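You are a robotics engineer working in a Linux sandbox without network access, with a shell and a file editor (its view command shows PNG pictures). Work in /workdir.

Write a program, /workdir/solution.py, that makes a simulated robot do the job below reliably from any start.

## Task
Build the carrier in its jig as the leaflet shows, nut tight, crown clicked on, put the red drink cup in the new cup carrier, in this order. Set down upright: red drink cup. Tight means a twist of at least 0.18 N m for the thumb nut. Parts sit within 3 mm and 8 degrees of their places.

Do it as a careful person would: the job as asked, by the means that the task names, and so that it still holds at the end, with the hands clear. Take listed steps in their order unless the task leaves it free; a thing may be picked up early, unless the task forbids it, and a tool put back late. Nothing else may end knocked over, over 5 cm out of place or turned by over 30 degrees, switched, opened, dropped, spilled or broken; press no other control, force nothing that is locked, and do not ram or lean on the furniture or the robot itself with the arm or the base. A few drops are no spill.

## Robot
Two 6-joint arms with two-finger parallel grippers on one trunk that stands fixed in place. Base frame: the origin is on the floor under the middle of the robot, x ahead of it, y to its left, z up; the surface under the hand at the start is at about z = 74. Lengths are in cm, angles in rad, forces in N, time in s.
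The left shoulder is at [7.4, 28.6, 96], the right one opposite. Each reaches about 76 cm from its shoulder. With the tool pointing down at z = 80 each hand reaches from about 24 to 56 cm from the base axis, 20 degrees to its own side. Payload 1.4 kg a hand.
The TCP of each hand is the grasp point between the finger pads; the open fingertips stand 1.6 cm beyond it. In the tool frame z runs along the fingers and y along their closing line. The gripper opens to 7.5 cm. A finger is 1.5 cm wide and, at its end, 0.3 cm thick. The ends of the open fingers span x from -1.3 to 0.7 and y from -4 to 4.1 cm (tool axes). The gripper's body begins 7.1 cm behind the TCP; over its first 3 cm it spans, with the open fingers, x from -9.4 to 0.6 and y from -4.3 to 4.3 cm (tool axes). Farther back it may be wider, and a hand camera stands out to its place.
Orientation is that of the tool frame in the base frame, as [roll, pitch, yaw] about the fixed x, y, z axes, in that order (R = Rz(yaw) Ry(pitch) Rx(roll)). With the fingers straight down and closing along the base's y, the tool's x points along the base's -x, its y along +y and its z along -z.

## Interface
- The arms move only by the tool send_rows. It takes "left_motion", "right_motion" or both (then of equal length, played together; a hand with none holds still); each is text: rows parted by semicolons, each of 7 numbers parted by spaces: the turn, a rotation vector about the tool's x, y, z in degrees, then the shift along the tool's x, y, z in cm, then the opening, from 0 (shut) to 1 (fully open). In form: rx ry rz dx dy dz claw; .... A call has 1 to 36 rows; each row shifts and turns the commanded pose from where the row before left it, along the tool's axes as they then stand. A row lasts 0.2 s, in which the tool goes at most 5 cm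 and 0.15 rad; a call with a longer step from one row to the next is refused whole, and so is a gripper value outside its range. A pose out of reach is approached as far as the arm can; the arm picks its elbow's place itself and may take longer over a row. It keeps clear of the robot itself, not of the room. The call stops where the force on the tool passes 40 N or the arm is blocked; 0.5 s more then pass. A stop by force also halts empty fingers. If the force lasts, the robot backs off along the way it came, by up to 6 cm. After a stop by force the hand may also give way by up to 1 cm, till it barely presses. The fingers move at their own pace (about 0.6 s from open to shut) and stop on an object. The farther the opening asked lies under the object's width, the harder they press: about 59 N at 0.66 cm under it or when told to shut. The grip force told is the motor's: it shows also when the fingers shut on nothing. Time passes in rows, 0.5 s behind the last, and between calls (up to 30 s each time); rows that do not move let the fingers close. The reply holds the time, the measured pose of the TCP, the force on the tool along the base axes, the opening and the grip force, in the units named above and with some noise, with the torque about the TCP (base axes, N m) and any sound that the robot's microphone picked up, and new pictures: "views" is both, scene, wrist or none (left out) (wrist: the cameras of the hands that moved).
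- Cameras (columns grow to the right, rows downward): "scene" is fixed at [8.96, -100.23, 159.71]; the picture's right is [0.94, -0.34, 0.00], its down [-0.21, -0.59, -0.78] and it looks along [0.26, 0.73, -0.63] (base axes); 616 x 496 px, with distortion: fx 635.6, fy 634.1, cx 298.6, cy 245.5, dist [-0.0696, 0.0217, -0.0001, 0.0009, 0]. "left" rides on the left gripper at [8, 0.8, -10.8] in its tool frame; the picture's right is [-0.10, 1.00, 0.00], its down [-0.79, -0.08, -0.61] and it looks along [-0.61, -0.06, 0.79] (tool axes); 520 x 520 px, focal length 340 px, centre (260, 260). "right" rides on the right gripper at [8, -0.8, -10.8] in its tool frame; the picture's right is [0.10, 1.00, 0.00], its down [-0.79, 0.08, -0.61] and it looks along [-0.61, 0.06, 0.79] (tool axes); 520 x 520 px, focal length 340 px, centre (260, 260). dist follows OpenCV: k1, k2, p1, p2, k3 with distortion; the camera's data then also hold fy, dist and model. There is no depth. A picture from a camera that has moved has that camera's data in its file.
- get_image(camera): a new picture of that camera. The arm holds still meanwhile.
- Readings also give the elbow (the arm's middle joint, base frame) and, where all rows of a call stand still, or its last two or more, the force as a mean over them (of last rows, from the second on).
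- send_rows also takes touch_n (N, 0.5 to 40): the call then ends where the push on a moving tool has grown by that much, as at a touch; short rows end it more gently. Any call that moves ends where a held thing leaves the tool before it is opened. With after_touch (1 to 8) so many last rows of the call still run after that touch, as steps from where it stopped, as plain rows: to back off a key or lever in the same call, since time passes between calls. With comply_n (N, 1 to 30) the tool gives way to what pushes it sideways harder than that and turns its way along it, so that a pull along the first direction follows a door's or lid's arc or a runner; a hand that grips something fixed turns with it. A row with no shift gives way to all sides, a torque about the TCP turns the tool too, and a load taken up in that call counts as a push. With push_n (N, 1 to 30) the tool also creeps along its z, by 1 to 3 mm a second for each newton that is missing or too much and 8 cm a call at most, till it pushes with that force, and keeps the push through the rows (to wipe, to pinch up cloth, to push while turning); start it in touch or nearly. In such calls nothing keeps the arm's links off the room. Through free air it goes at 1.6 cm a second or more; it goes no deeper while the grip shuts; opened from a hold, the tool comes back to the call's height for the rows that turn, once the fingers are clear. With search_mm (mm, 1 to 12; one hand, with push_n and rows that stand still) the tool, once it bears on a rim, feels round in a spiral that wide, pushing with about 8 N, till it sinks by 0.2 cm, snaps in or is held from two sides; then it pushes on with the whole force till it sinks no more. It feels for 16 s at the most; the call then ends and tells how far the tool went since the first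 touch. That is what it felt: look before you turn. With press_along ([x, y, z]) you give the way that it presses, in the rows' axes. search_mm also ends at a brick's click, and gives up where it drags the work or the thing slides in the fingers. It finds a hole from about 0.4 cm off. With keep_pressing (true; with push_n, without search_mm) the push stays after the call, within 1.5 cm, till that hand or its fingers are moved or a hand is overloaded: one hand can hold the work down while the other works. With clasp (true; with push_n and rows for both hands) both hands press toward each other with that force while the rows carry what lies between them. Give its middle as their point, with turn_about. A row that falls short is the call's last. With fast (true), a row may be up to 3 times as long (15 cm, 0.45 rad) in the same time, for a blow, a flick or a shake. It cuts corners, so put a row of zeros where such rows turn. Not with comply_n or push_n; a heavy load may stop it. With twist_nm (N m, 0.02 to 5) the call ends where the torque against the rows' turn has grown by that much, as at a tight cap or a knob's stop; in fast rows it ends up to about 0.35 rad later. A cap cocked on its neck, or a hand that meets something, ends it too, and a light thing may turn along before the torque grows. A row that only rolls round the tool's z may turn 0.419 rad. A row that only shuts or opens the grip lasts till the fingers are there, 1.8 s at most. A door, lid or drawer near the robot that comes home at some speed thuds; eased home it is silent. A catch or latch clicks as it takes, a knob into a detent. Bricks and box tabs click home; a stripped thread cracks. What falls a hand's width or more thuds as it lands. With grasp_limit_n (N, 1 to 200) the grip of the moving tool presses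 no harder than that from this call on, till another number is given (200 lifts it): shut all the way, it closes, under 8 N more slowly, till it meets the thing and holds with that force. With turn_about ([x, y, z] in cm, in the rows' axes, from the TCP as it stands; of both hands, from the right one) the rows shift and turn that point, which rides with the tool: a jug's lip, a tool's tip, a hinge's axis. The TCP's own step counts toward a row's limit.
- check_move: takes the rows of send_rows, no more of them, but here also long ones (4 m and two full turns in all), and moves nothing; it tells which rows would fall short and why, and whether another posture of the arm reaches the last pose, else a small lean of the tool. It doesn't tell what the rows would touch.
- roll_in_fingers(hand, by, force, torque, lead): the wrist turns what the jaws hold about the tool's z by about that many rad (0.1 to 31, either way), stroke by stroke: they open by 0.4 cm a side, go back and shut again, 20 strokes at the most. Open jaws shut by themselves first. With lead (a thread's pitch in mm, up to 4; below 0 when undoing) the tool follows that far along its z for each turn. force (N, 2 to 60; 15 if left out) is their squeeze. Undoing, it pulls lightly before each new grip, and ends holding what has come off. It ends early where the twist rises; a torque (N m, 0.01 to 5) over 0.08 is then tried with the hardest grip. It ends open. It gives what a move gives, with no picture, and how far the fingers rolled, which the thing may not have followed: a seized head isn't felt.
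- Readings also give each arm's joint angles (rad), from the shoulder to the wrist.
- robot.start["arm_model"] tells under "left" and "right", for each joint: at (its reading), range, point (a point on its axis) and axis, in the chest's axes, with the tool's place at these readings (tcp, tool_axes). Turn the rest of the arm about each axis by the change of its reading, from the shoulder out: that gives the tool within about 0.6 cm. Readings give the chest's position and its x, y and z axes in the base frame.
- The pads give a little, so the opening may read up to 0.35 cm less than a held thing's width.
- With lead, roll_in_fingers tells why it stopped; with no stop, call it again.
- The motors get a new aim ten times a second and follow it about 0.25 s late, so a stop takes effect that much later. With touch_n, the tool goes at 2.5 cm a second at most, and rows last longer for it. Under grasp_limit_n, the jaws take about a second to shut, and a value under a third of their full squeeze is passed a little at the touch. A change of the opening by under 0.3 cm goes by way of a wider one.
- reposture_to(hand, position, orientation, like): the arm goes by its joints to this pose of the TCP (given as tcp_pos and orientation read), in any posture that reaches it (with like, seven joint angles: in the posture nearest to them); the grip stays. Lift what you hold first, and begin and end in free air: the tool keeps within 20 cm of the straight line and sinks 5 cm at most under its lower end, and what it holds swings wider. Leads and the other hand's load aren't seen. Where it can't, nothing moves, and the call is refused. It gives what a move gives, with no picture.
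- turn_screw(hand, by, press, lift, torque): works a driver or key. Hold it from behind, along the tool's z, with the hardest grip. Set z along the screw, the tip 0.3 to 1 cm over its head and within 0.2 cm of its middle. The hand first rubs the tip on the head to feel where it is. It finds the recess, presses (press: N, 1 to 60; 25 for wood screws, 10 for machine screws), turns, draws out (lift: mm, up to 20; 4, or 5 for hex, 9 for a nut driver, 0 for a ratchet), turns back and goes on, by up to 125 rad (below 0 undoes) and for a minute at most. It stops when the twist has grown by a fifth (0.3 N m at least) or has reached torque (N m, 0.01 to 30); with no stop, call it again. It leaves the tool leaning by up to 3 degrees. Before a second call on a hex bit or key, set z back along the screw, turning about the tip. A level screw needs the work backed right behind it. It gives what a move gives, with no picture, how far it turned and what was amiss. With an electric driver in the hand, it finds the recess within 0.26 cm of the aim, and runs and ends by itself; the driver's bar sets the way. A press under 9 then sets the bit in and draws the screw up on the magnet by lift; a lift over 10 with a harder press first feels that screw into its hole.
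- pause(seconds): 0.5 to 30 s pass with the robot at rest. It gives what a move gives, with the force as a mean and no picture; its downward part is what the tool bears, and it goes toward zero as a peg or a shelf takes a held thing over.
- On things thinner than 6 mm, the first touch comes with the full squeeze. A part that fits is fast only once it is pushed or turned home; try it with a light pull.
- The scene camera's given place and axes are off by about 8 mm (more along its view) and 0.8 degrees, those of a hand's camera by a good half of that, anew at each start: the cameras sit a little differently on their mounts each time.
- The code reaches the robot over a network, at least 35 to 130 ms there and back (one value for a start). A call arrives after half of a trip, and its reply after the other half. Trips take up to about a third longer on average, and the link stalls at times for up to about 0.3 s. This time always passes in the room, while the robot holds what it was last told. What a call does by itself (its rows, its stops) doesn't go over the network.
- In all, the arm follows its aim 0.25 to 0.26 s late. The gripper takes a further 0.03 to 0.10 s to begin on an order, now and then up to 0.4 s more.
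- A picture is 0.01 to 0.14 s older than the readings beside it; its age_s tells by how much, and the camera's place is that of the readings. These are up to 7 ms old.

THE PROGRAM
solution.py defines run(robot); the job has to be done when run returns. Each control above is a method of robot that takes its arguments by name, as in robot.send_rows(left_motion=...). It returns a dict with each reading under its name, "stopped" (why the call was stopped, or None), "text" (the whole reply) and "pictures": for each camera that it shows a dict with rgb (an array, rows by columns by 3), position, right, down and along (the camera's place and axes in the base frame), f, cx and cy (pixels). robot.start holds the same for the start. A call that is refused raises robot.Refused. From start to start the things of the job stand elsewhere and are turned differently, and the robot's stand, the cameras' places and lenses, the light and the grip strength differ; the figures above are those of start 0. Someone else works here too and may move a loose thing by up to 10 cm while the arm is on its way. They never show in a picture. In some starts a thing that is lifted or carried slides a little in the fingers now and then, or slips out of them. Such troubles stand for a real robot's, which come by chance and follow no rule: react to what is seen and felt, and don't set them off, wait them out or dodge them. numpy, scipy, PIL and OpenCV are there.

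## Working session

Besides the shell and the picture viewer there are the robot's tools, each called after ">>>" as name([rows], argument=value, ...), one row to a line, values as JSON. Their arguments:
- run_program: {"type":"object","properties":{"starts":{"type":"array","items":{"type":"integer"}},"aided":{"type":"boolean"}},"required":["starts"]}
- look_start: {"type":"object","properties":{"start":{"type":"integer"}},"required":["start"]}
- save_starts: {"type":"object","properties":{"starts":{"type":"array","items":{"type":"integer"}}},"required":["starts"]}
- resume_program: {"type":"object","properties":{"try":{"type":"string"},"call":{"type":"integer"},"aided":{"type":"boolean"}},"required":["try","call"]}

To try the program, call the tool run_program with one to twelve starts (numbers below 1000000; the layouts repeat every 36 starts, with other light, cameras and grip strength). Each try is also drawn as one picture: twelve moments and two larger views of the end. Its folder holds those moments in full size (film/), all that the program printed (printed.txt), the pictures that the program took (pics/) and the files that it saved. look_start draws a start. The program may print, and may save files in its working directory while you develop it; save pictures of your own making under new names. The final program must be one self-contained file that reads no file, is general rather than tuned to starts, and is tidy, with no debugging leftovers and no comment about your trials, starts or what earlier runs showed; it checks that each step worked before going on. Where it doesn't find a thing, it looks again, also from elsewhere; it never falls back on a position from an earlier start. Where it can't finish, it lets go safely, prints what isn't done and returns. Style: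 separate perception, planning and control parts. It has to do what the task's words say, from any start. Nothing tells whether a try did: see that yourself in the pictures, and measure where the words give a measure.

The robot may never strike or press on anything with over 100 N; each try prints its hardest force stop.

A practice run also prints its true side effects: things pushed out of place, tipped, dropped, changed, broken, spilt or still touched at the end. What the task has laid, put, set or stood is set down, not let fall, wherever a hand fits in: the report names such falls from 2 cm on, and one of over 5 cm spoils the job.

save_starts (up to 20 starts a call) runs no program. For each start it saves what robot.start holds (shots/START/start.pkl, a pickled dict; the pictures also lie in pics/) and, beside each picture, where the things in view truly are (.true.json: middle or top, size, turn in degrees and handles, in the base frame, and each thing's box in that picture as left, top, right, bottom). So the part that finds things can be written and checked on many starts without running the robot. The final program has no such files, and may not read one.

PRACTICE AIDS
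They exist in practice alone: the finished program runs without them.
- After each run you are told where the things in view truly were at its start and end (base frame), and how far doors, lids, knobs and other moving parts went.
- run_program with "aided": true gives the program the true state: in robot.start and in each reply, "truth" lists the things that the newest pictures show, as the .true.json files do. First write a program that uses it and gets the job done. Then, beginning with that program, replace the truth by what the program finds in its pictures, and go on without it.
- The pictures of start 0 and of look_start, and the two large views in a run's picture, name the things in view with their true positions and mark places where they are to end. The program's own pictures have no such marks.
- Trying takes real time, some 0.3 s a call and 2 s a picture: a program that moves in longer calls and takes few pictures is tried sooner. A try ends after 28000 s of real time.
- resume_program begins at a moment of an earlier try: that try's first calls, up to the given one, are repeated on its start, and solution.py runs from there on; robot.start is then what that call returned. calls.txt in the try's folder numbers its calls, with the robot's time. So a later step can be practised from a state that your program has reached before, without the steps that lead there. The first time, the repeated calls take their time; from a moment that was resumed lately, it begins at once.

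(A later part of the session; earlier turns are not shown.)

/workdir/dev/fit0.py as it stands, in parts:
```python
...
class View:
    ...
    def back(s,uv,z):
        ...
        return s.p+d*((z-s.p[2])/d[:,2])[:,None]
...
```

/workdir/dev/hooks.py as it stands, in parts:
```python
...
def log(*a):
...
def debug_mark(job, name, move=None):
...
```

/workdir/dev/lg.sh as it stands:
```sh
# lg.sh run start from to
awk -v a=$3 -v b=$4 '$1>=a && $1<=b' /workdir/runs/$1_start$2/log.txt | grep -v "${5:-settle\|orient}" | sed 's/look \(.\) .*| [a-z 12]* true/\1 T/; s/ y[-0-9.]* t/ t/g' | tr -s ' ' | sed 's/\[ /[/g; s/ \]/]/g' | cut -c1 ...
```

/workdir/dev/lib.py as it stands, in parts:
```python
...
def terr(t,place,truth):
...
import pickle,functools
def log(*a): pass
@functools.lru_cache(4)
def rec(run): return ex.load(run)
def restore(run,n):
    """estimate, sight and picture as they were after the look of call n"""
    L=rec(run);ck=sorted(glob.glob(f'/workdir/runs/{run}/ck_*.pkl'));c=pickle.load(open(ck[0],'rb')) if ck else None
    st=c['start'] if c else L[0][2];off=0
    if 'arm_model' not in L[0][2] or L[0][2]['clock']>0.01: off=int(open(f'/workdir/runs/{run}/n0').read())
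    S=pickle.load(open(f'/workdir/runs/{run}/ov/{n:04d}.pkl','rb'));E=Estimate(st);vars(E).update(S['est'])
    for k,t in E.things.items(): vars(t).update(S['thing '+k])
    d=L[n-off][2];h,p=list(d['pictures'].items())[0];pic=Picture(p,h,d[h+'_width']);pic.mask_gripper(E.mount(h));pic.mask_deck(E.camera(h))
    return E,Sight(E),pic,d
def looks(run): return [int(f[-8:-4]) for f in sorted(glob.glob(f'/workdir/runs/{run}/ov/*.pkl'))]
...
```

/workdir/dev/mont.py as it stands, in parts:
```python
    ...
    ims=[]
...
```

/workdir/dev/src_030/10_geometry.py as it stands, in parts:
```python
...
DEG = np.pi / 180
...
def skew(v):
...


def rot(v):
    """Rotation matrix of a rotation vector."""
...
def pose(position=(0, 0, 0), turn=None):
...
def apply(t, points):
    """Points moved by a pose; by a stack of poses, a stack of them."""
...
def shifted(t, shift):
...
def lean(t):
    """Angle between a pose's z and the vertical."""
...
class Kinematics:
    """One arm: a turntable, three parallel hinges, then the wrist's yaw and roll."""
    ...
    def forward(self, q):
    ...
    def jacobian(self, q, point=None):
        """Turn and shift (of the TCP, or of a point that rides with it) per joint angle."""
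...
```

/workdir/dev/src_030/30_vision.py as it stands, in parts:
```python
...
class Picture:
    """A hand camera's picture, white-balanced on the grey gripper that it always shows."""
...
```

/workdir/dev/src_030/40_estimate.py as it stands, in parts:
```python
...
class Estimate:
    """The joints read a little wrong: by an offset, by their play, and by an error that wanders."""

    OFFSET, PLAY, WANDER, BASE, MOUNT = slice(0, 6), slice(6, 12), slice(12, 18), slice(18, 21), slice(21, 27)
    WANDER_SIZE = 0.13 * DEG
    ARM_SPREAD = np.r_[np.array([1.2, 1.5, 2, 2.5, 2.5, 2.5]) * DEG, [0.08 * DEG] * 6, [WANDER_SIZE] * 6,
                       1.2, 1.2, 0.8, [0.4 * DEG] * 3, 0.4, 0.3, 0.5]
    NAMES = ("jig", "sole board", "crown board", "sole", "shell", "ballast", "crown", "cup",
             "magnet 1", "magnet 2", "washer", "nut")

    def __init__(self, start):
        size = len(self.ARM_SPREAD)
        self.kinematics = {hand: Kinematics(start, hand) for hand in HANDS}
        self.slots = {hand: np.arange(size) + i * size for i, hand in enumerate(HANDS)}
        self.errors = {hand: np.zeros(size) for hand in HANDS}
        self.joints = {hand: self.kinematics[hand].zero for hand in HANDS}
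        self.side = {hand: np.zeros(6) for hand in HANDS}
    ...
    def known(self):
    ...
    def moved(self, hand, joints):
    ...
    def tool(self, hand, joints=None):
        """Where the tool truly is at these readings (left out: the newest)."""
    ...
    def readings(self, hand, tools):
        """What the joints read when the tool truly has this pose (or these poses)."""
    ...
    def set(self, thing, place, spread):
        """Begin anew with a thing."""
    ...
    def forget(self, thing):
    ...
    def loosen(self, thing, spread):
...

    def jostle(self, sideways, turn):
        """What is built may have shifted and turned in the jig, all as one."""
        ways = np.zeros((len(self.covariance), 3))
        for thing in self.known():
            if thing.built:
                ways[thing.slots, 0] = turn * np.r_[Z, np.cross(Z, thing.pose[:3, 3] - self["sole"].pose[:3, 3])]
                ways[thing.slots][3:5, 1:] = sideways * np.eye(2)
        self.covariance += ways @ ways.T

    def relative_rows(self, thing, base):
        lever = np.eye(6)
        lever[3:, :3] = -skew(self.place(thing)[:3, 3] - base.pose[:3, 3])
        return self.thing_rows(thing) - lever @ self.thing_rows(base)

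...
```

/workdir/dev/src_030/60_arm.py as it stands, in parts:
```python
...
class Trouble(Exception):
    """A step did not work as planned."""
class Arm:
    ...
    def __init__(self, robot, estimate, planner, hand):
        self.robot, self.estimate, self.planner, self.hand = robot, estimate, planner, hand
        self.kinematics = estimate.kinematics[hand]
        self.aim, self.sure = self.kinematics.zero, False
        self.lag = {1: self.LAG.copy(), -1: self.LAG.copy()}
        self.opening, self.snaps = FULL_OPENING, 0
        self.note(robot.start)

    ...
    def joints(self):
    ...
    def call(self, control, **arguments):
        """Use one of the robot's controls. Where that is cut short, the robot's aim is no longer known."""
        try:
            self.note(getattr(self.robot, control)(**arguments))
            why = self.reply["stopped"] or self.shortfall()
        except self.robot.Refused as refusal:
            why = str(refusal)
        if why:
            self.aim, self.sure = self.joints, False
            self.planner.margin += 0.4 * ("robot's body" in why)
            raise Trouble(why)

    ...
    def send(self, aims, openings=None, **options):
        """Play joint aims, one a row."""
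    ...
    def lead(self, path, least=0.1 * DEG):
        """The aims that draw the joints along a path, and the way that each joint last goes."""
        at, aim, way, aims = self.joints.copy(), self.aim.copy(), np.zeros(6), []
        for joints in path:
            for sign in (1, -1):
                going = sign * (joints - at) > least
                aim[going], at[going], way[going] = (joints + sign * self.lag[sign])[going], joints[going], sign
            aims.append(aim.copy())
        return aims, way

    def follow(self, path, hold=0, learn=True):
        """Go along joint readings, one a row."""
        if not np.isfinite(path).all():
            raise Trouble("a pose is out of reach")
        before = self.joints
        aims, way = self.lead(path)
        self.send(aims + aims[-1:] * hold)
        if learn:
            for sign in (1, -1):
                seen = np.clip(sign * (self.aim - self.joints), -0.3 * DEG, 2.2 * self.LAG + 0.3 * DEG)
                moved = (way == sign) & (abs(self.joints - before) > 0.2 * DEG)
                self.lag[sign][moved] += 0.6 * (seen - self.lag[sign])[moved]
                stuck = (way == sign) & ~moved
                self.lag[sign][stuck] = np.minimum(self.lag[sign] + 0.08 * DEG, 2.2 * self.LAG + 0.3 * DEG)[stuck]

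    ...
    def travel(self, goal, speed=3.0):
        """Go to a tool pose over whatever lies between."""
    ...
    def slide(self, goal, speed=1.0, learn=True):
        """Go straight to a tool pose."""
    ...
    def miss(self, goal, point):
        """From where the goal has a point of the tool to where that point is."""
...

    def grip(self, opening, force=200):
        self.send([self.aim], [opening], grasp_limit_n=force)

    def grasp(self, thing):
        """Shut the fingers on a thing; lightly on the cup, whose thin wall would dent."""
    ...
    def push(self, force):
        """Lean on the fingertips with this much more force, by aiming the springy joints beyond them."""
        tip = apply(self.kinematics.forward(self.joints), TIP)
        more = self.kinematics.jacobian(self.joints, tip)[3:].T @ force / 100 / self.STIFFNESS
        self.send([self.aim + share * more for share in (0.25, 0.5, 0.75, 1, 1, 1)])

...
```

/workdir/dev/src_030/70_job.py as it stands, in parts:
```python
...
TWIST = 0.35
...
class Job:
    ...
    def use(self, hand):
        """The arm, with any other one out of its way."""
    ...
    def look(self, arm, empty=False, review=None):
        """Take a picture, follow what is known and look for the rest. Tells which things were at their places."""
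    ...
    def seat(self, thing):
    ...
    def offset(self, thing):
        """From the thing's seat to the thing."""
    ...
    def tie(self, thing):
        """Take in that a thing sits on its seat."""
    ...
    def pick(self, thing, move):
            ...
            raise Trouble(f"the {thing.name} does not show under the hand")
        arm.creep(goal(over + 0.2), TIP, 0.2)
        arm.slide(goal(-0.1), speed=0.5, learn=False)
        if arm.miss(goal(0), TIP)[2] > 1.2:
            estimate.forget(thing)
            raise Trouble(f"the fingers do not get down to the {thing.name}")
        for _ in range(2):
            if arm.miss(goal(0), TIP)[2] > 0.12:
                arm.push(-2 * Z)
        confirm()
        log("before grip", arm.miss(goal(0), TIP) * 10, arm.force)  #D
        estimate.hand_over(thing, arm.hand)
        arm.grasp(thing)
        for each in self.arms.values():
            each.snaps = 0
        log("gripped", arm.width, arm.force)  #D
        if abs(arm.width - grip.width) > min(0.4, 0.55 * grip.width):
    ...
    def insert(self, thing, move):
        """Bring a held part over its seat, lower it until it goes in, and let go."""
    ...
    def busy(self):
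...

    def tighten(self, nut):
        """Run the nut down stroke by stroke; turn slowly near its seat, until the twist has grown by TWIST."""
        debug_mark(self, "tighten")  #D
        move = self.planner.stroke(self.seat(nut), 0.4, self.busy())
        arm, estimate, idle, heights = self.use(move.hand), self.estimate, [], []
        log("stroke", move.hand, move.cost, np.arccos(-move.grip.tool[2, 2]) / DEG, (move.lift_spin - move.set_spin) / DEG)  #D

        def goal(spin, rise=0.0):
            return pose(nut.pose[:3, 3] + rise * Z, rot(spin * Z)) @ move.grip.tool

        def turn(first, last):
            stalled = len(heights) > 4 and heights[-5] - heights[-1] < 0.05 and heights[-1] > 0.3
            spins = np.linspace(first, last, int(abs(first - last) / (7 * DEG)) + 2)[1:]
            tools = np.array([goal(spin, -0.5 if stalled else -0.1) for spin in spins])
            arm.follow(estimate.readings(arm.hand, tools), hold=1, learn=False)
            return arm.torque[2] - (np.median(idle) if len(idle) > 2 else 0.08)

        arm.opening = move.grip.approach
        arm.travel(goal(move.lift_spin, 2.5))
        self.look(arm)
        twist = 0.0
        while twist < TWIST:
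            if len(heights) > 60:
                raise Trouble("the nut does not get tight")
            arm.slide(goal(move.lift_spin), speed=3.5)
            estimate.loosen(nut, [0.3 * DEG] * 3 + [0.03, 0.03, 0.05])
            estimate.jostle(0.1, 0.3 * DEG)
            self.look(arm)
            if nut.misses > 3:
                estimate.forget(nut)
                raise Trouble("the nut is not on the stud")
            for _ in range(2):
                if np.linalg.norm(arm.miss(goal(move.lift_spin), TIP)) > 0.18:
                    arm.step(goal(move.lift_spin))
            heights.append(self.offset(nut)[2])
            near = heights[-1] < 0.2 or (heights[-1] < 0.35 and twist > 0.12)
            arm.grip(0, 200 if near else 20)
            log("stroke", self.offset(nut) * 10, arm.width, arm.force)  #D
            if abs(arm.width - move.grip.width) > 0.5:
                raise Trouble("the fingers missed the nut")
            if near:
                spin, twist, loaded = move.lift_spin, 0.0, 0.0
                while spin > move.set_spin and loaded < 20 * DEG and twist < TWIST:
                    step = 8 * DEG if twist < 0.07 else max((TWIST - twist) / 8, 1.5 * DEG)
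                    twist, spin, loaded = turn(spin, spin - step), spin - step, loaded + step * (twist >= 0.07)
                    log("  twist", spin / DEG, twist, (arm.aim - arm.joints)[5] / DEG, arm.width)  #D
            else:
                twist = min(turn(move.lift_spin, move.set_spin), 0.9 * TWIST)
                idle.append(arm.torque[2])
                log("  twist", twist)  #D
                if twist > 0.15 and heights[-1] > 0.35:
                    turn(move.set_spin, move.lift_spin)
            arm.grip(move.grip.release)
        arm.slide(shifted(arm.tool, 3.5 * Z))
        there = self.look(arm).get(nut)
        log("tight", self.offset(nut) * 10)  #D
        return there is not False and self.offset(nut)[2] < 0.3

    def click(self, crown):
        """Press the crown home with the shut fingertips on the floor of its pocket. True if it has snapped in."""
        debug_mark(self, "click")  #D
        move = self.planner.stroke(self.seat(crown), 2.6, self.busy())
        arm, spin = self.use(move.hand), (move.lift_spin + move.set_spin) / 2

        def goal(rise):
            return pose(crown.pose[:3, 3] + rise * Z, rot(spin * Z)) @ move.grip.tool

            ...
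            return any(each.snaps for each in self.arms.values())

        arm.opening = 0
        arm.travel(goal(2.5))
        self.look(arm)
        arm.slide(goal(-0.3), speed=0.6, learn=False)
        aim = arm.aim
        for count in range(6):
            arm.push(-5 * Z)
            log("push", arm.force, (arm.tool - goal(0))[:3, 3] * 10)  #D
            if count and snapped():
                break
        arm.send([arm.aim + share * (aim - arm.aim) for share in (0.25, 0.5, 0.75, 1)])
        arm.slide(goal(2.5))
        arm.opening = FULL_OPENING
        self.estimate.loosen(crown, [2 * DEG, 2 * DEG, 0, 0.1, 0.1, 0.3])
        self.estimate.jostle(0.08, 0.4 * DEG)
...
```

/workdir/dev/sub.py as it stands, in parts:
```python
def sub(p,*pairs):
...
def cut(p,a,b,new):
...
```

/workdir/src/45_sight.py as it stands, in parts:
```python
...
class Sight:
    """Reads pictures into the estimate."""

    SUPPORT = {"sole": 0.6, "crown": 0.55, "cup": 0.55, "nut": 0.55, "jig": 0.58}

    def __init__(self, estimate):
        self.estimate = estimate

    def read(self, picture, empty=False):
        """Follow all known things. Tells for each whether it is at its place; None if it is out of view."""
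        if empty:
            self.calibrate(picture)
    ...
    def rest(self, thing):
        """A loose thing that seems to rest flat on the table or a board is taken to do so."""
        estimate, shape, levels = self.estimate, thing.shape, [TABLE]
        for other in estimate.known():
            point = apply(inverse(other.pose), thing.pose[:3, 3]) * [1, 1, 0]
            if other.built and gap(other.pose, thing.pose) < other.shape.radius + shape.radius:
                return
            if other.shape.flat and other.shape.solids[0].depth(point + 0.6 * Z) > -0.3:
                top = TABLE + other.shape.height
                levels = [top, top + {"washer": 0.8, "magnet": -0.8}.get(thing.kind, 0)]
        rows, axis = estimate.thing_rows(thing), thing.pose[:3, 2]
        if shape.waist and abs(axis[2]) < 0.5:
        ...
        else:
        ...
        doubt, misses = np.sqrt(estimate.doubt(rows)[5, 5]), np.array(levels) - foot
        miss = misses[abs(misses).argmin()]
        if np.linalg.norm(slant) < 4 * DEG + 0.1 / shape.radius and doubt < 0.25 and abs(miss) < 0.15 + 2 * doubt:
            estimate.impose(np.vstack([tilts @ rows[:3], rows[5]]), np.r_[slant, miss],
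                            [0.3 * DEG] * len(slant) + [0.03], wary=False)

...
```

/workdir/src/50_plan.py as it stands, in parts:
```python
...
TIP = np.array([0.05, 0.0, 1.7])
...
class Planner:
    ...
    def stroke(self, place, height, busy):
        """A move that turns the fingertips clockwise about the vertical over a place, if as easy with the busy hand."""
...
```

```bash
cd /workdir; cat dev/t_survey.py; cat src/10_geometry.py | sed -n 1,189p
```

```text
from lib import *
ims=[];lab=[];V=len(sys.argv)<=2
for s in sys.argv[1:]:
    L=ex.load(f'007_start{s}');E=Estimate(L[0][2]);S=Sight(E);t0=time.time()
    tr=[t for v in kin0.truth(int(s)).values() for t in v];log=''
    for i in (5,4,3,6,7,8,12,11,10,13,14,15):
        d=L[i][2]
        for h,p in d['pictures'].items():
            E.moved(h,np.array(L[i-1][2][h+'_joint angles'])[Kinematics.JOINTS]);E.moved(h,np.array(d[h+'_joint angles'])[Kinematics.JOINTS])
            pic=Picture(p,h,d[h+'_width']);log+=f' [{i}]'
            for t,r in S.read(pic,True).items():
                if r is False: log+=f' -{t.name}'
                if t.misses>t.sightings-1: t.pose=None
            for t in E.things.values():
                if t.pose is None and S.find(pic,t): log+=f' +{t.name}'
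            if V: ims.append(overlay(S,pic)[:390]);lab.append(f'{s}:{i}')
    print('START',s,'time',round(time.time()-t0,1),log)
    e0=terr(E['jig'],E['jig'].pose,tr)*[1,1,0,0,0];print('   shift',e0[:2],end=' ')
    for t in E.things.values():
        if t.pose is None: print('MISSING',t.name,end=' ');continue
        e=terr(t,t.pose,tr)-e0
        if V or abs(e[:2]).max()>.45 or abs(e[2])>.2 or abs(e[3:]).max()>2.5: print(t.name,t.sightings,e,end=' ')
    print()
if ims: mont(ims,'/workdir/dev/m1.png',4,490,lab)
import contextlib
import itertools
import re
from dataclasses import dataclass

import cv2
import numpy as np
from scipy.spatial.transform import Rotation

# ======================================================================================
# Geometry (cm, rad; a pose is a 4 x 4 matrix)
# ======================================================================================

HANDS = ("left", "right")
X, Y, Z = np.eye(3)
DEG = np.pi / 180
DOWN = np.diag([-1.0, 1.0, -1.0])
DECK_FRONT, DECK_TOP, DECK_BOTTOM = 16.0, 85.1, 81.7


def skew(v):
    return np.array([[0, -v[2], v[1]], [v[2], 0, -v[0]], [-v[1], v[0], 0]])


def rot(v):
    """Rotation matrix of a rotation vector."""
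    angle = np.sqrt(v[0] * v[0] + v[1] * v[1] + v[2] * v[2])
    if angle < 1e-12:
        return np.eye(3)
    k = skew(np.asarray(v) / angle)
    return np.eye(3) + np.sin(angle) * k + (1 - np.cos(angle)) * k @ k


def rotvec(matrix):
    return Rotation.from_matrix(matrix[..., :3, :3]).as_rotvec()


def pose(position=(0, 0, 0), turn=None):
    result = np.eye(4)
    result[:3, 3] = position
    if turn is not None:
        result[:3, :3] = turn
    return result


def inverse(t):
    return pose(-t[:3, :3].T @ t[:3, 3], t[:3, :3].T)


def apply(t, points):
    """Points moved by a pose; by a stack of poses, a stack of them."""
    return np.asarray(points) @ np.swapaxes(t[..., :3, :3], -1, -2) + (t[:3, 3] if t.ndim == 2 else t[:, None, :3, 3])


def shifted(t, shift):
    result = t.copy()
    result[..., :3, 3] += shift
    return result


def spun(t, angle):
    """The pose turned about its own z."""
    return t @ pose(turn=rot(angle * Z))


def nudged(t, twist):
    """The pose turned about its own origin by twist[:3] and shifted by twist[3:]."""
    return pose(t[:3, 3] + twist[3:], rot(twist[:3]) @ t[:3, :3])


def twist_between(a, b):
    return np.r_[rotvec(b[:3, :3] @ a[:3, :3].T), b[:3, 3] - a[:3, 3]]


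def unit(v):
    return v / np.maximum(np.linalg.norm(v, axis=-1, keepdims=True), 1e-9)


def heading(t):
    return np.arctan2(t[1, 0], t[0, 0])


def lean(t):
    """Angle between a pose's z and the vertical."""
    return np.arccos(np.clip(t[2, 2], -1, 1))


def wrap(angle, period=2 * np.pi):
    return (angle + period / 2) % period - period / 2


def gap(a, b):
    """Level distance between two poses."""
    return np.hypot(*(a[:2, 3] - b[:2, 3]))


def pointing(yaw, pitch=0.0):
    """Tool axes: fingers down, swung toward the heading yaw by pitch."""
    return rot(yaw * Z) @ rot(-pitch * Y) @ DOWN


def behind_deck(eyes, rays, margin):
    """Whether the robot's own deck is in the way of rays that go down from these points."""
    return (eyes[..., 0] - DECK_FRONT - margin) * rays[..., 2] > (eyes[..., 2] - DECK_TOP).clip(0) * rays[..., 0]


class Kinematics:
    """One arm: a turntable, three parallel hinges, then the wrist's yaw and roll."""

    JOINTS = [0, 1, 3, 4, 5, 6]
    SQUARE = np.array([0, 0, np.pi / 2, np.pi / 2, np.pi / 2, 0])
    BALLS = np.array([(9.4, 0, -10.8, 1.3), (0, 0, 0, 3.6), (-7.7, 3.8, -6.6, 3.3), (-7.7, -3.8, -6.6, 3.3),
                      (-2.2, 2.5, -5, 4.8), (-2.2, -2.5, -5, 4.8)])

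    def __init__(self, start, hand):
        model, chest = start["arm_model"][hand], np.array(start["chest position"])
        self.zero = np.array(model["at"])[self.JOINTS]
        self.low, self.high = np.array(model["range"])[self.JOINTS].T
        self.points = np.array(model["point"])[self.JOINTS] + chest
        self.axes = unit(np.array(model["axis"])[self.JOINTS])
        self.twists = [np.vstack([np.c_[skew(axis), np.cross(point, axis)], np.zeros(4)])
                       for axis, point in zip(self.axes, self.points)]
        axes = Rotation.from_matrix(np.array(model["tool_axes"]).T).as_matrix()
        self.tool = pose(model["tcp"] + chest, axes)
        tool, axes, points = self.chain(self.SQUARE)
        self.base = points[0] * [1, 1, 0]
        self.signs = np.sign([axes[0, 2], 1, 1, 1, axes[4, 0], axes[5, 2]])
        wrist = np.array([points[5, 0], points[5, 1], points[4, 2]])
        self.wrist = apply(inverse(tool), wrist)
        plane = lambda v: v[0] + 1j * v[2]
        self.shoulder = plane(points[1] - self.base)
        self.upper, self.fore = plane(points[2] - points[1]), plane(points[3] - points[2])
        self.neck = plane(wrist - points[3])

    def links(self, q):
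        """How each link is moved, from the turntable out, at one set of joint angles or a stack of them."""
        moves = [np.eye(4)]
        for twist, angle in zip(self.twists, np.moveaxis(q - self.zero, -1, 0)[..., None, None]):
            moves.append(moves[-1] @ (np.eye(4) + np.sin(angle) * twist + (1 - np.cos(angle)) * (twist @ twist)))
        return moves[1:]

    def forward(self, q):
        return self.links(q)[-1] @ self.tool

    def chain(self, q):
        """The tool's pose, and the direction and a point of each joint's axis."""
        moves = self.links(q)
        return (moves[-1] @ self.tool, np.array([move[:3, :3] @ axis for move, axis in zip(moves, self.axes)]),
                np.array([apply(move, point) for move, point in zip(moves, self.points)]))

    def jacobian(self, q, point=None):
        """Turn and shift (of the TCP, or of a point that rides with it) per joint angle."""
        tool, axes, points = self.chain(q)
        point = tool[:3, 3] if point is None else point
        return np.vstack([axes.T, np.cross(axes, point - points).T])

    def solve(self, poses):
        """Joint angles for one pose or a stack of them; nan where it is too far."""
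        turn = poses[..., :3, :3]
        wrist = poses[..., :3, 3] + turn @ self.wrist - self.base
        swing = np.arctan2(wrist[..., 1], wrist[..., 0])
        cos, sin = np.cos(swing)[..., None], np.sin(swing)[..., None]
        turn = turn @ DOWN
        ahead, across = cos * turn[..., 0, :] + sin * turn[..., 1, :], cos * turn[..., 1, :] - sin * turn[..., 0, :]
        pitch = np.arctan2(ahead[..., 2], turn[..., 2, 2])
        yaw = -np.arcsin(np.clip(across[..., 2], -1, 1))
        roll = np.arctan2(across[..., 0], across[..., 1])
        span = np.hypot(wrist[..., 0], wrist[..., 1]) + 1j * wrist[..., 2]
        span = span - self.shoulder - self.neck * np.exp(-1j * pitch)
        a, b = abs(self.upper), abs(self.fore)
        with np.errstate(invalid="ignore"):
            bend = np.arccos((abs(span) ** 2 - a * a - b * b) / (2 * a * b))
            elbow = bend + np.angle(self.fore / self.upper)
            shoulder = -np.angle(span / (self.upper + self.fore * np.exp(-1j * elbow)))
        angles = np.stack([swing, shoulder, elbow, pitch - shoulder - elbow, yaw, roll], -1)
        return self.SQUARE + angles * self.signs

    def room(self, q):
        """Angle left to the nearest joint limit; a stretched elbow counts as a limit."""
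        low = np.maximum(self.low, [-1.7, -1.0, 0.36, -9, 0.6, -9])
        high = np.minimum(self.high, [1.7, 9, 2.7, 9, 2.54, 9])
        return np.nan_to_num(np.minimum(q - low, high - q).min(-1), nan=-1.0)

    def body_gap(self, tools):
        """How far the gripper stays from the robot's own deck and this arm's pedestal."""
        balls = apply(tools, self.BALLS[:, :3])
        deck = np.hypot((balls[..., 0] - DECK_FRONT).clip(0), balls[..., 2] - balls[..., 2].clip(DECK_BOTTOM, DECK_TOP))
        pedestal = np.linalg.norm((balls - self.base)[..., :2], axis=-1) - 5.7 + np.maximum(balls[..., 2] - 103, 0)
        return (np.minimum(deck, pedestal) - self.BALLS[:, 3]).min(-1)
```

```bash
cd /workdir; python3 - <<'EOF'
import sys; sys.path.insert(0,'dev')
from sub import *
sub('src/60_arm.py',
'''        self.aim, self.sure = self.kinematics.zero, False
''','''        self.aim, self.bearing, self.sure = self.kinematics.zero, np.zeros(6), False
''',
'''            self.aim, self.sure = self.joints, False
            self.planner''','''            self.aim, self.bearing, self.sure = self.joints, np.zeros(6), False
            self.planner''',
'''self.joints.copy(), self.aim.copy(), np.zeros(6), []''','''self.joints.copy(), self.aim - self.bearing, np.zeros(6), []''',
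'''    def follow(self, path, hold=0, learn=True):
        """Go along joint readings, one a row."""
''','''    def spring(self, joints, press):
        """How far beyond the springy joints to aim, so that the fingertips bear down with this force."""
        tip = apply(self.kinematics.forward(joints), TIP)
        return -press * self.kinematics.jacobian(joints, tip)[5] / 100 / self.STIFFNESS

    def follow(self, path, hold=0, learn=True, press=0.0):
        """Go along joint readings, one a row. The hand bears down by press until its next move."""
''',
'''        aims, way = self.lead(path)
        self.send(aims + aims[-1:] * hold)
''','''        aims, way = self.lead(path)
        if press:
            aims = [aim + self.spring(joints, press) for aim, joints in zip(aims, path)]
        self.bearing = self.spring(path[-1], press)
        self.send(aims + aims[-1:] * hold)
''',
'''    def grip(self, opening, force=200):
''','''    def grip(self, opening, force=200):
        if self.bearing.any():
            self.follow(self.joints[None], hold=1, learn=False)
''',
'''        """Lean on the fingertips with this much more force, by aiming the springy joints beyond them."""
        tip = apply(self.kinematics.forward(self.joints), TIP)
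        more = self.kinematics.jacobian(self.joints, tip)[3:].T @ force / 100 / self.STIFFNESS
''','''        """Bear down on the fingertips with this much more force."""
        more = self.spring(self.joints, force)
''')
open('src/60_arm.py','a').write('''

class Winder:
    """Turns the thumb nut with the fingertips of one hand. A spin tells how the hand is turned about the stud."""

    def __init__(self, arm, nut, move):
        self.arm, self.nut, self.grip, self.idle = arm, nut, move.grip, []

    def goal(self, spin, rise=0.0):
        return pose(self.nut.pose[:3, 3] + rise * Z, rot(spin * Z)) @ self.grip.tool

    def take(self, spin, force):
        """Centre the open fingers on the nut and shut them."""
        for tolerance in (0.18, 0.18, 0.4, 0.4):
            if np.linalg.norm(self.arm.miss(self.goal(spin), TIP)) > tolerance:
                self.arm.step(self.goal(spin))
        log("  take", self.arm.miss(self.goal(spin), TIP) * 10)  #D
        self.arm.grip(0, force)
        if abs(self.arm.width - self.grip.width) > 0.5:
            raise Trouble("the fingers missed the nut")

    def turn(self, first, last, press):
        """Turn while bearing down. Tells the twist against the turn at its end, over what the nut's free run takes."""
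        arm, spins = self.arm, np.linspace(first, last, int(abs(first - last) / (7 * DEG)) + 2)
        spins = spins[1:] if arm.bearing.any() else np.r_[first, spins]
        path = arm.estimate.readings(arm.hand, np.array([self.goal(spin, -0.1) for spin in spins]))
        arm.follow(path, hold=1, learn=False, press=press)
        log("  twist", last / DEG, arm.torque[2], (arm.aim - arm.joints)[5] / DEG, arm.width, arm.force, arm.miss(self.goal(last), TIP) * 10)  #D
        return np.sign(first - last) * arm.torque[2] - (np.median(self.idle) if len(self.idle) > 2 else 0.08)

    def run(self, first, last, press):
        """A quick stroke of the free nut."""
        twist = self.turn(first, last, press)
        self.idle.append(self.arm.torque[2])
        return twist

    def wind(self, first, last, press, limit):
        """A stroke in short steps, which ends where the twist reaches a limit. Tells the twist."""
        way, spin, twist, loaded = np.sign(last - first), first, 0.0, 0.0
        while way * (last - spin) > 0 and loaded < 25 * DEG and twist < limit:
            step = 8 * DEG if twist < 0.07 else max((limit - twist) / 8, 1.5 * DEG)
            twist, spin, loaded = self.turn(spin, spin + way * step, press), spin + way * step, loaded + step * (twist >= 0.15)
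        return twist
''')
sub('src/70_job.py','arm.push(-2 * Z)','arm.push(2)','arm.push(-5 * Z)','arm.push(5)')
cut('src/70_job.py','    def tighten(self, nut):','    def click(self, crown):','''    def tighten(self, nut):
        """Run the nut down stroke by stroke; turn slowly near its seat, until the twist has grown by TWIST.

        The hand bears down to keep the sole's tab in its slot. Should that ride out, the tight work is turned back."""
        debug_mark(self, "tighten")  #D
        move = self.planner.stroke(self.seat(nut), 0.4, self.busy())
        arm, estimate, first, last = self.use(move.hand), self.estimate, move.lift_spin, move.set_spin
        log("stroke", move.hand, move.cost, np.arccos(-move.grip.tool[2, 2]) / DEG, (move.lift_spin - move.set_spin) / DEG)  #D
        winder, twist = Winder(arm, nut, move), 0.0

        def come_to(goal):
            arm.slide(goal, speed=3.5)
            estimate.loosen(nut, [0.3 * DEG] * 3 + [0.03, 0.03, 0.05])
            estimate.jostle(0.1, 0.3 * DEG)
            self.look(arm)
            log("stroke", self.offset(nut) * 10, lean(estimate["shell"].pose) / DEG)  #D
            if nut.misses > 3:
                estimate.forget(nut)
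                raise Trouble("the nut is not on the stud")
            return self.offset(nut)[2]

        arm.opening = move.grip.approach
        arm.travel(winder.goal(first, 2.5))
        self.look(arm)
        for _ in range(64):
            height = come_to(winder.goal(first))
            if twist >= TWIST and not self.askew():
                arm.slide(shifted(arm.tool, 3.5 * Z))
                return self.look(arm).get(nut) is not False and self.offset(nut)[2] < 0.3
            if twist >= TWIST:
                come_to(winder.goal(last))
                winder.take(last, 200)
                twist = 0 * winder.wind(last, first, 4, 0.7 * TWIST)
            elif height < 0.2 or (height < 0.35 and twist > 0.12):
                winder.take(first, 200)
                twist = winder.wind(first, last, 10, TWIST)
            else:
                winder.take(first, 20)
                twist = min(winder.run(first, last, 10), 0.9 * TWIST)
                if twist > 0.15 and height > 0.35:
                    winder.turn(last, first, 4)
            arm.grip(move.grip.release)
        raise Trouble("the nut does not get tight")

    def askew(self):
        """Whether the work leans, as it does with the sole's tab on top of the jig."""
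        return lean(self.estimate["shell"].pose) > 1.1 * DEG

''')
sub('src/45_sight.py','''"nut": 0.55, "jig": 0.58}''','''"nut": 0.55, "jig": 0.58, "sole board": 0.8, "crown board": 0.8}''')
sub('src/40_estimate.py','''("jig", "sole board", "crown board", "sole", "shell", "ballast", "crown", "cup",
             "magnet 1", "magnet 2", "washer", "nut")''','''("jig", "sole", "shell", "ballast", "crown", "cup", "magnet 1", "magnet 2", "washer", "nut",
             "sole board", "crown board")''')
EOF
grep -n "things\[0\]\|known()\[" src/*.py; cat dev/ex.py | head -40
```

```text
src/45_sight.py:79:        origin = things[0].pose[:3, 3]
src/45_sight.py:80:        rows = estimate.thing_rows(things[0]) - estimate.camera_rows(picture.hand, origin)
src/45_sight.py:81:        if not things[0].shape.period:
import numpy as np,pickle,cv2,sys
from kin0 import *
np.set_printoptions(precision=2,suppress=True,linewidth=170)
def Rof(o): return Rot.from_euler('xyz',o).as_matrix()
class Rec:
    def __init__(s,robot):
        s.r=robot;s.start=robot.start;s.f=open('rec.pkl','wb');s.save('start',{},robot.start);s.last=robot.start;s.Refused=robot.Refused
    def save(s,n,k,r):
        d=dict(r); d['pictures']={c:{**{a:b for a,b in p.items() if a!='rgb'},'png':cv2.imencode('.png',p['rgb'])[1]} for c,p in r.get('pictures',{}).items()}
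        pickle.dump((n,k,d),s.f);s.f.flush()
    def __getattr__(s,n):
        def f(**k):
            r=getattr(s.r,n)(**k);s.save(n,k,r)
            if n not in('check_move','get_image'): s.last=r
            return r
        return f
def load(run):
    out=[];f=open(f'/workdir/runs/{run}/rec.pkl','rb')
    while True:
        try: n,k,d=pickle.load(f)
        except EOFError: break
        for p in d['pictures'].values(): p['rgb']=cv2.imdecode(p.pop('png'),1)
        out.append((n,k,d))
    return out
class Arm:
    def __init__(s,robot,h):
        s.r=robot;s.h=h;s.p=np.array(robot.start[h+'_tcp_pos']);s.R=Rof(robot.start[h+'_orientation']);s.g=1
        s.k=Kin(robot.start,h); s.q=s.k.q0.copy()
        s.cam=np.array([8,.8 if h=='left' else -.8,-10.8])
    def ok(s,p,R):
        q,e=s.k.ik(np.array(p,float),R,s.q)
        return e<.02 and q[2]>.35 and (q>s.k.lim[:,0]+.03).all() and (q<s.k.lim[:,1]-.03).all()
    def move(s,p,R=None,views='wrist',step=3,g=None,wait=1,**k):
        p=np.array(p,float); R=s.R if R is None else R
        if g is not None: s.g=g
        rv=logm(s.R.T@R)
        n=int(max(np.linalg.norm(p-s.p)/step,np.linalg.norm(rv)/0.12))+1
        for i in range(1,n+1):
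            if not s.ok(s.p+(p-s.p)*i/n,s.R@rotm(rv*i/n)): print('UNREACH',p,i,n); return None
        rows=[];Rc=s.R
```

```bash
cd /workdir; python3 - <<'EOF'
import sys; sys.path.insert(0,'dev')
from sub import *
cut('src/40_estimate.py','    def jostle(self','    def relative_rows','''    def jostle(self, sideways, turn, tilt=0.0):
        """What is built may have shifted, turned and tilted in the jig, all as one."""
        ways = np.zeros((len(self.covariance), 6))
        for thing in self.known():
            if thing.built:
                ways[thing.slots] = np.eye(6)
                ways[thing.slots][3:, :3] = -skew((thing.pose - self["sole"].pose)[:3, 3])
        ways *= [tilt, tilt, turn, sideways, sideways, 5 * tilt]
        self.covariance += ways @ ways.T

''')
cut('src/70_job.py','        winder, twist = Winder','    def click(self, crown):','''        winder, twist, returns = Winder(arm, nut, move), 0.0, 0

        def come_to(goal, tilt=0.0):
            arm.slide(goal, speed=3.5)
            estimate.loosen(nut, [0.3 * DEG] * 3 + [0.03, 0.03, 0.05])
            estimate.jostle(0.1, 0.3 * DEG, tilt)
            self.look(arm)
            log("stroke", self.offset(nut) * 10, lean(estimate["shell"].pose) / DEG)  #D
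            if nut.misses > 3:
                estimate.forget(nut)
                raise Trouble("the nut is not on the stud")
            return self.offset(nut)[2]

        arm.opening = move.grip.approach
        arm.travel(winder.goal(first, 2.5))
        self.look(arm)
        for _ in range(64):
            height = come_to(winder.goal(first), 1.5 * DEG * (twist >= TWIST))
            if twist >= TWIST and (lean(estimate["shell"].pose) < 1.1 * DEG or returns > 3):
                self.tie(estimate["sole"])
                return come_to(shifted(arm.tool, 3.5 * Z)) < 0.3 and not nut.misses
            if twist >= TWIST:
                come_to(winder.goal(last))
                winder.take(last, 200)
                winder.wind(last, first, 4, 0.7 * TWIST)
                twist, returns = 0.0, returns + 1
            elif height < 0.2 or (height < 0.35 and twist > 0.12):
                winder.take(first, 200)
                twist = winder.wind(first, last, 10, TWIST)
            else:
                winder.take(first, 20)
                twist = min(winder.run(first, last, 10), 0.9 * TWIST)
                if twist > 0.15 and height > 0.35:
                    winder.turn(last, first, 4)
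            arm.grip(move.grip.release)
        raise Trouble("the nut does not get tight")

''')
sub('dev/lib.py','''    for k,t in E.things.items(): vars(t).update(S['thing '+k])''','''    for k,t in E.things.items(): vars(t).update(S['thing '+k])''')
EOF
cat > dev/t_lean2.py <<'EOF'
from lib import *
import re
for d in sorted(glob.glob('/workdir/runs/030_start*')):
    run=d.split('/')[-1];t=open(d+'/log.txt').read()
    m=re.search(r'(\d+) +===== tighten',t);m2=re.search(r'(\d+) +===== crown',t)
    a,b=int(m[1]),int(m2[1]);o=[]
    ls=[n for n in looks(run) if a<=n<=b];L=rec(run)
    pairs=list(zip(ls,ls[1:]))[-6:-1]
    if run.endswith('14'): pairs=[(549,556),(549,562),(549,574),(549,587),(542,549),(1000,1009)]
    for p,n in pairs:
        E,S,_,_=restore(run,p);pic=restore(run,n)[2];h=pic.hand
        for i in range(p+1,n+1): E.moved(h,np.array(L[i][2][h+'_joint angles'])[Kinematics.JOINTS])
        E.jostle(.1,.3*DEG,1.5*DEG);r=S.read(pic)
        o.append(round(lean(E['shell'].pose)/DEG,1))
    print(run,*o)
EOF
cd dev; python3 t_lean2.py
```

```text
030_start12 0.3 0.3 0.3 0.2 0.2
030_start13 0.1 0.1 0.0 0.1 0.1
030_start14 1.9 2.0 2.1 1.8 0.1 0.3
030_start15 0.3 0.3 0.3 0.3 0.3
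030_start16 0.2 0.3 0.3 0.3 0.3
030_start17 0.2 0.2 0.2 0.1 0.3
030_start19 0.1 0.1 0.0 0.1 0.1
030_start2 0.3 0.3 0.3 0.2 0.2
030_start20 0.2 0.3 0.3 0.5 0.2
030_start21 0.2 0.2 0.4 0.3 0.2
030_start7 0.0 0.1 0.0 0.1 0.1
030_start8 0.3 0.3 0.2 0.3 0.3
```

```bash
cd /workdir/dev; cat > t_survey2.py <<'EOF'
from lib import *
import re
from multiprocessing import Pool
def debug_look(*a): pass
class FA:
    def picture(s): return s.pic
def one(run):
    L=rec(run);J=Job.__new__(Job);E=J.estimate=Estimate(L[0][2]);J.sight=Sight(E);A=FA();t0=time.time()
    end=int(re.search(r'(\d+) +===== sole',open(f'/workdir/runs/{run}/log.txt').read())[1]);tr={};o=''
    for n,k,d in L[:40]:
        for x in d.get('truth') or []: tr[x['name'],round(x['centre'][0]) if 'magnet' in x['name'] else 0]=x
    tr=list(tr.values())
    for i in range(1,end+7):
        n,k,d=L[i];h='left' if 'left_motion' in k or k.get('hand')=='left' else 'right'
        E.moved(h,np.array(d[h+'_joint angles'])[Kinematics.JOINTS])
        if d['pictures']:
            A.pic=Picture(d['pictures'][h],h,d[h+'_width']);J.look(A,empty=i<=end+2);o+=' '
            for b in ('sole board','crown board'):
                t=E[b];e=None if t.pose is None else terr(t,t.pose,tr)
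                o+='-' if t.pose is None else 'X' if np.linalg.norm(e[:2])>3 or abs(e[3])>5 else b[0]
    e0=terr(E['jig'],E['jig'].pose,tr)*[1,1,0,0,0]
    for t in E.things.values():
        if t.pose is None: o+=' MISSING '+t.name;continue
        e=terr(t,t.pose,tr)
        if e is None: continue
        e=e-e0
        if abs(e[:2]).max()>.45 or abs(e[2])>.25 or abs(e[3:]).max()>2.5: o+=f' {t.name} {t.sightings} {e}'
    return f'{run} {time.time()-t0:.0f}s'+o
runs=[d.split('/')[-1] for p in sys.argv[1:] for d in sorted(glob.glob('/workdir/runs/'+p+'_start*'))]
with Pool(2) as p:
    for r in p.imap(one,runs): print(r,flush=True)
EOF
OMP_NUM_THREADS=1 OPENBLAS_NUM_THREADS=1 timeout 570 python3 t_survey2.py 030 022
```

```text
multiprocessing.pool.RemoteTraceback: 
"""
Traceback (most recent call last):
  File "/workdir/dev/t_survey2.py", line 17, in one
    A.pic=Picture(d['pictures'][h],h,d[h+'_width']);J.look(A,empty=i<=end+2);o+=' '
                                                    ~~~~~~^^^^^^^^^^^^^^^^^^
  File "/workdir/src/70_job.py", line 53, in look
    debug_look(self, picture, seen)  #D
    ^^^^^^^^^^
NameError: name 'debug_look' is not defined
"""

The above exception was the direct cause of the following exception:

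Traceback (most recent call last):
  File "/workdir/dev/t_survey2.py", line 31, in <module>
    for r in p.imap(one,runs): print(r,flush=True)
             ~~~~~~^^^^^^^^^^
NameError: name 'debug_look' is not defined
```

```bash
cd /workdir/dev; sed -i 's/^def log(\*a): pass/def log(*a): pass\ndef debug_look(*a): pass/' lib.py; OMP_NUM_THREADS=1 OPENBLAS_NUM_THREADS=1 timeout 570 python3 t_survey2.py 030 022
```

```text
030_start12 11s -c -- s- s- sc sc sc sc sc sc sole 4 [  3.2   34.01  -4.24 -16.94  -0.97] cup 2 [ 0.49 -0.29  0.    0.    0.01]
030_start13 10s -c -c sc sc sc sc sc sc sc sc crown 2 [ 0.5  -0.17  0.08  0.    8.32] magnet 1 1 [-0.39  0.09  0.36  0.    0.33] magnet 2 2 [ -0.89 -11.51   0.02   0.     0.01]
030_start14 12s -c X- s- s- sc sc sc sc sc sc sole 4 [ 2.93 29.91 -4.44 -5.38 -0.98] cup 1 [ 0.48 -0.06  0.01  0.    0.13] magnet 1 5 [-0.31  0.02  0.79  0.    0.04] washer 5 [ 0.64  0.31 -0.79  0.    0.02]
030_start15 12s -- s- s- s- sc sc sc sc sc sc sole 7 [ 3.17 33.93 -4.14 -5.81  0.02]
030_start16 10s s- s- s- s- s- sc sc sc sc sc sole 6 [10.09 34.44 -3.65 -2.23 -0.99]
030_start17 10s -c -c sc sc sc sc sc sc sc sc sole 1 [ 3.99 36.22 -3.74 11.08 -0.95] ballast 2 [ 0.16  0.09 -0.25  0.24  0.92]
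030_start19 11s -c -c sc sc sc sc sc sc sc sc sole 1 [ 5.55 34.15 -4.44 14.67 -0.97]
030_start2 9s -c -c sc sc sc sc sc sc sc sc sole 3 [11.24 33.36 -4.14 -3.9   0.05]
030_start20 11s -c Xc sc sc sc sc sc sc sc sc cup 2 [-0.5  -0.19  0.    0.    0.1 ]
030_start21 13s -- s- s- s- s- s- sc sc sc sc sole 6 [ 4.73 36.37 -3.95  4.66 -0.96]
030_start7 12s -c -c -c sc sc sc sc sc sc sc sole 3 [10.38 33.84 -3.84 -1.49 -0.86]
030_start8 11s -c -c -c sc sc sc sc sc sc sc sole 3 [ 2.87 34.1  -4.34  8.83 -0.92]
022_start10 18s -- -c sc sc sc sc sc sc sc sc sc sole 8 [-0.25  0.53 -1.84  0.79 -0.98] ballast 2 [-0.47  0.21  0.02  0.75  0.09] cup 2 [0.73 0.1  0.01 0.   0.08] nut 2 [ 0.77 -0.2  -0.    0.    0.05]
022_start18 13s s- s- s- s- sc sc sc sc sc sc sole 7 [ 4.42 31.01 -3.84  4.74 -0.95]
022_start25 9s -c sc sc sc sc sc sc sc sc sc sole 4 [ 8.84 32.3  -3.94 -4.39 -0.93] cup 2 [-0.64 -0.08  0.    0.    0.08] washer 5 [ 0.15  0.44 -0.79  0.    0.01] nut 2 [-0.46 -0.03 -0.    0.    0.04]
022_start26 16s s- s- s- s- sc sc sc sc sc sc sc sc sc sc crown 3 [ 0.33 -0.16  0.12  0.    8.54]
022_start3 12s -c -c sc sc sc sc sc sc sc sc sole 4 [ 1.54 35.05 -3.04  8.22  0.05] magnet 1 1 [-0.17  0.04  0.43  0.    0.1 ]
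022_start31 17s -- -- -- s- sc sc sc sc sc sc sole 4 [ 5.62 33.15 -4.63  9.19  0.04]
022_start33 13s -c -c -c sc sc sc sc sc sc sc sole 3 [ 7.94 34.88 -2.34  0.45 -6.92] shell 3 [-0.03  1.05 -0.01  0.    0.1 ]
022_start4 14s -c -c sc sc sc sc sc sc sc sc sc magnet 2 5 [-0.24  0.11  0.79  0.    0.05]
```

```bash
cd /workdir; python3 - <<'EOF'
import sys; sys.path.insert(0,'dev')
from sub import *
sub('src/45_sight.py','''        miss = misses[abs(misses).argmin()]
        if np.linalg.norm(slant) < 4 * DEG + 0.1 / shape.radius and doubt < 0.25 and abs(miss) < 0.15 + 2 * doubt:
''','''        miss, *others = sorted(set(misses), key=abs)
        plain = doubt < 0.25 and abs(miss) < 0.15 + 2 * doubt and all(abs(other) > 0.3 + 3 * doubt for other in others)
        if plain and np.linalg.norm(slant) < 4 * DEG + 0.1 / shape.radius:
''')
EOF
cd dev; python3 - <<'EOF'
from lib import *
L=rec('030_start13');last=None
for i,(n,k,d) in enumerate(L):
    if not d['pictures']: continue
    x=[(x['centre'],x['yaw'],x['tilt']) for x in d.get('truth',[]) if x['name']=='crown parts board']
    if x and x!=last: print(i,x,[(x['name'],x['centre'],x['tilt']) for x in d['truth'] if x['name'] in('washer','carrier crown','thumb nut')]);last=x
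EOF
bash lg.sh 030 13 249 275
```

```text
0 [([50.1, -13.5, 75.0], -93.0, 0)] [('washer', [43.3, -9.6, 76.2], 0), ('thumb nut', [30.3, 10.4, 74.8], 0), ('carrier crown', [41.5, -28.2, 75.8], 0)]
273 [([50.0, -14.2, 75.0], -99.0, 0)] [('washer', [43.3, -9.8, 76.2], 0), ('carrier crown', [41.5, -28.2, 75.8], 0)]
275 [([49.9, -14.1, 75.0], -100.0, 0)] [('washer', [43.0, -9.3, 78.1], 1), ('carrier crown', [41.5, -28.2, 75.8], 0)]
 249 l T [-0.1 -0.1 3.6] t0 est [-0.1 -0.06 3.69] t0.4
 249 seated? shell [0.06 -0. 0.92] 0.14 0.0
 249 ===== washer clock 420 real 576
 249 seated? washer [-60.24 -146.96 -21.23] 0.23 0.0
 249 seated? washer [-60.24 -146.96 -21.23] 0.23 0.0
 249 move washer left 2.39 18.0
 251 l T [-6.2 -14.6 2.2] t0 est [-6.22 -14.74 2.21] t0.0
 253 l T [-6.2 -14.6 2.2] t0 est [-6.22 -14.74 2.21] t0.0
 255 l T [-6.2 -14.6 2.2] t0 est [-6.21 -14.74 2.22] t0.0
 259 creep [1.78 -3.87 4.31]
 264 creep [1.48 -1.85 1.54]
 269 creep [0.85 -0.62 1.82]
 271 l T [-6.2 -14.6 2.2] t0 est [-6.21 -14.74 2.22] t0.0
 271 before grip [-1.92 0.31 -1.78] [-0.3 1.5 4.6]
 272 gripped 3.04 [-3.5 3.5 0.3]
 273 l T [-6.2 -14.8 2.2] t0 est [-6.45 -15.05 2.34] t1.2
 275 l T [-6.5 -14.3 4.1] t1 est [-6.6 -14.35 4.23] t1.3
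```

```bash
cd /workdir/dev; bash lg.sh 030 19 531 606 | cut -c1-130; python3 t_x.py 030_start19 crown 545 552;  python3 t_x.py 030_start19 crown 579 586; cat ov.py; python3 ov.py 030_start19 588 590 592 594 596 598
```

```text
 531 l T [0. 0.1 5.4] t0 est [0.06 0.07 5.33] t0.7
 531 tight [-0.49 0.03 -0.59]
 531 ===== crown clock 910 real 1334
 531 seated? crown [220.75 -46.92 -34.64] 8.5 0.0
 531 seated? crown [220.75 -46.92 -34.64] 8.5 0.0
 531 move crown right 0.8 20.56
 534 r T [11. -19.8 2.5] t9 est [11.14 -19.79 2.47] t8.6
 536 r T [11. -19.8 2.5] t9 est [11.13 -19.78 2.48] t8.7
 538 r T [11. -19.8 2.5] t9 est [11.13 -19.78 2.48] t8.7
 542 creep [0.06 0.56 0.13]
 545 r T [11. -19.8 2.5] t9 est [11.13 -19.78 2.48] t8.7
 545 before grip [-1.18 0.03 -4.27] [0.1 -0.1 4.6]
 546 gripped 0.88 [-0.8 -0.5 3.7]
 547 r T [11.6 -19.8 2.5] t8 est [11.51 -19.7 2.46] t8.3
 549 r T [10.9 -19.6 3.6] t12 est [11.18 -19.81 4.] t10.2
 550 TROUBLE stopped in row 15 (right hand): the held thing left the tool; the commanded pose is now the measu
 557 l T [6.3 -12.5 2.9] t13 est [6.48 -12.62 2.74] t12.5
 557 seated? crown [140.21 -36.78 -31.81] 12.47 0.0
 557 seated? crown [140.21 -36.78 -31.81] 12.47 0.0
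 557 move crown left 0.46 19.23
 559 l T [6.3 -12.5 2.9] t13 est [6.44 -12.61 2.77] t12.9
 561 l T [6.3 -12.5 2.9] t13 est [6.43 -12.61 2.79] t13.0
 563 l T [6.3 -12.5 2.9] t13 est [6.42 -12.61 2.8] t13.1
 567 creep [5.18 2.56 3.42]
 572 creep [3.36 3.97 -0.98]
 577 creep [3.07 4. -1.75]
 579 l T [6.3 -12.5 2.9] t13 est [6.42 -12.61 2.8] t13.1
 579 before grip [3.07 3.41 -4.] [0.2 -0.6 0.9]
 580 gripped 0.95 [0.2 -1.6 3.4]
 581 l T [6.8 -12.1 2.9] t10 est [6.81 -12.17 2.81] t10.0
 583 l T [6.5 -12. 3.6] t13 est [6.48 -12.08 3.54] t12.0
 584 TROUBLE stopped in row 11 (left hand): the held thing left the tool; the commanded pose is now the measur
 590 l T [9. -3.9 4.4] t39 est [-0.63 0.34 8.03] t4.8
 590 seated? crown [-5.36 -3.21 20.73] 4.79 0.0
 590 seated? crown [-5.36 -3.21 20.73] 4.79 0.0
 590 move crown left 0.59 20.56
 592 lost crown
 592 look l jig crod she 
 592 TROUBLE the crown is not as it was
 596 l T [9. -3.9 4.4] t39 est [-1.42 0.63 8.28] t10.1
 596 seated? crown [-11.23 -6.29 23.52] 10.12 0.0
 596 seated? crown [-11.23 -6.29 23.52] 10.12 0.0
 596 move crown left 0.63 20.56
 598 lost crown
 598 look l jig crod she 
 598 TROUBLE the crown is not as it was
 602 l T [9. -3.9 4.4] t39 est [-1.1 0.43 8.25] t9.6
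 602 seated? crown [-8.2 -4.5 23.2] 9.67 0.0
 602 seated? crown [-8.2 -4.5 23.2] 9.67 0.0
 602 move crown left 0.62 19.23
 604 lost crown
 604 look l jig crod she 
 604 TROUBLE the crown is not as it was
545 1 938.4 r [51.45 -3.71 79.37] 2.58 0.2 [ 0. -0.  5.]  ([55.5, -4.8, 76.5], 9)
546 1 939.7 r [52.07 -3.72 79.55] 0.88 55.1 [-1. -0.  4.]  
547 1 940.5 r [52.07 -3.72 79.55] 0.88 55.6 [ 1. -0.  4.]  ([56.1, -4.8, 76.5], 8)
548 8 943.0 r [51.69 -3.65 81.21] 0.88 55.4 [-0. -0. -2.]  
549 1 943.8 r [51.7  -3.65 81.23] 0.88 54.9 [-1. -2. -2.]  ([55.4, -4.6, 77.6], 12)
550 16 947.6 r [42.18 12.04 86.93] 0.0 42.2 [2. 2. 1.]  
551 1 948.4 r [42.31 11.9  86.93] 0.0 42.0 [2. 1. 1.]  
579 1 995.9 l [47.75  0.58 79.77] 2.58 0.1 [ 0. -1.  1.]  ([50.8, 2.5, 76.9], 13)
580 1 997.2 l [47.91  0.67 79.76] 0.95 54.9 [ 0. -2.  3.]  
581 1 998.0 l [47.91  0.67 79.76] 0.95 55.1 [ 1. -1.  4.]  ([51.3, 2.9, 76.9], 10)
582 7 1000.3 l [47.67  0.79 81.12] 0.92 54.6 [ 0. -0. -2.]  
583 1 1001.1 l [47.66  0.79 81.14] 0.92 54.5 [-1.  1. -3.]  ([51.0, 3.0, 77.6], 13)
584 12 1004.3 l [43.74 10.83 87.82] 0.0 42.4 [-3.  2.  0.]  
585 1 1005.1 l [43.7  10.83 87.77] 0.0 41.9 [-3.  1. -0.]  
import sys,glob
from mont import mont
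run=sys.argv[1];a=sys.argv[2:]
fs=sorted(glob.glob(f'/workdir/runs/{run}/ov/*.jpg'));n=lambda f:int(f[-8:-4])
sel=[]
for x in a:
    if '-' in x: lo,hi=map(int,x.split('-'));sel+=[f for f in fs if lo<=n(f)<=hi]
    else: sel+=[f for f in fs if n(f)==int(x)]
c=min(len(sel),4 if len(sel)>6 or len(sel)==4 else 3)
mont(sel,'/workdir/dev/m1.png',c,520 if c<4 else 480,[str(n(f)) for f in sel])
```

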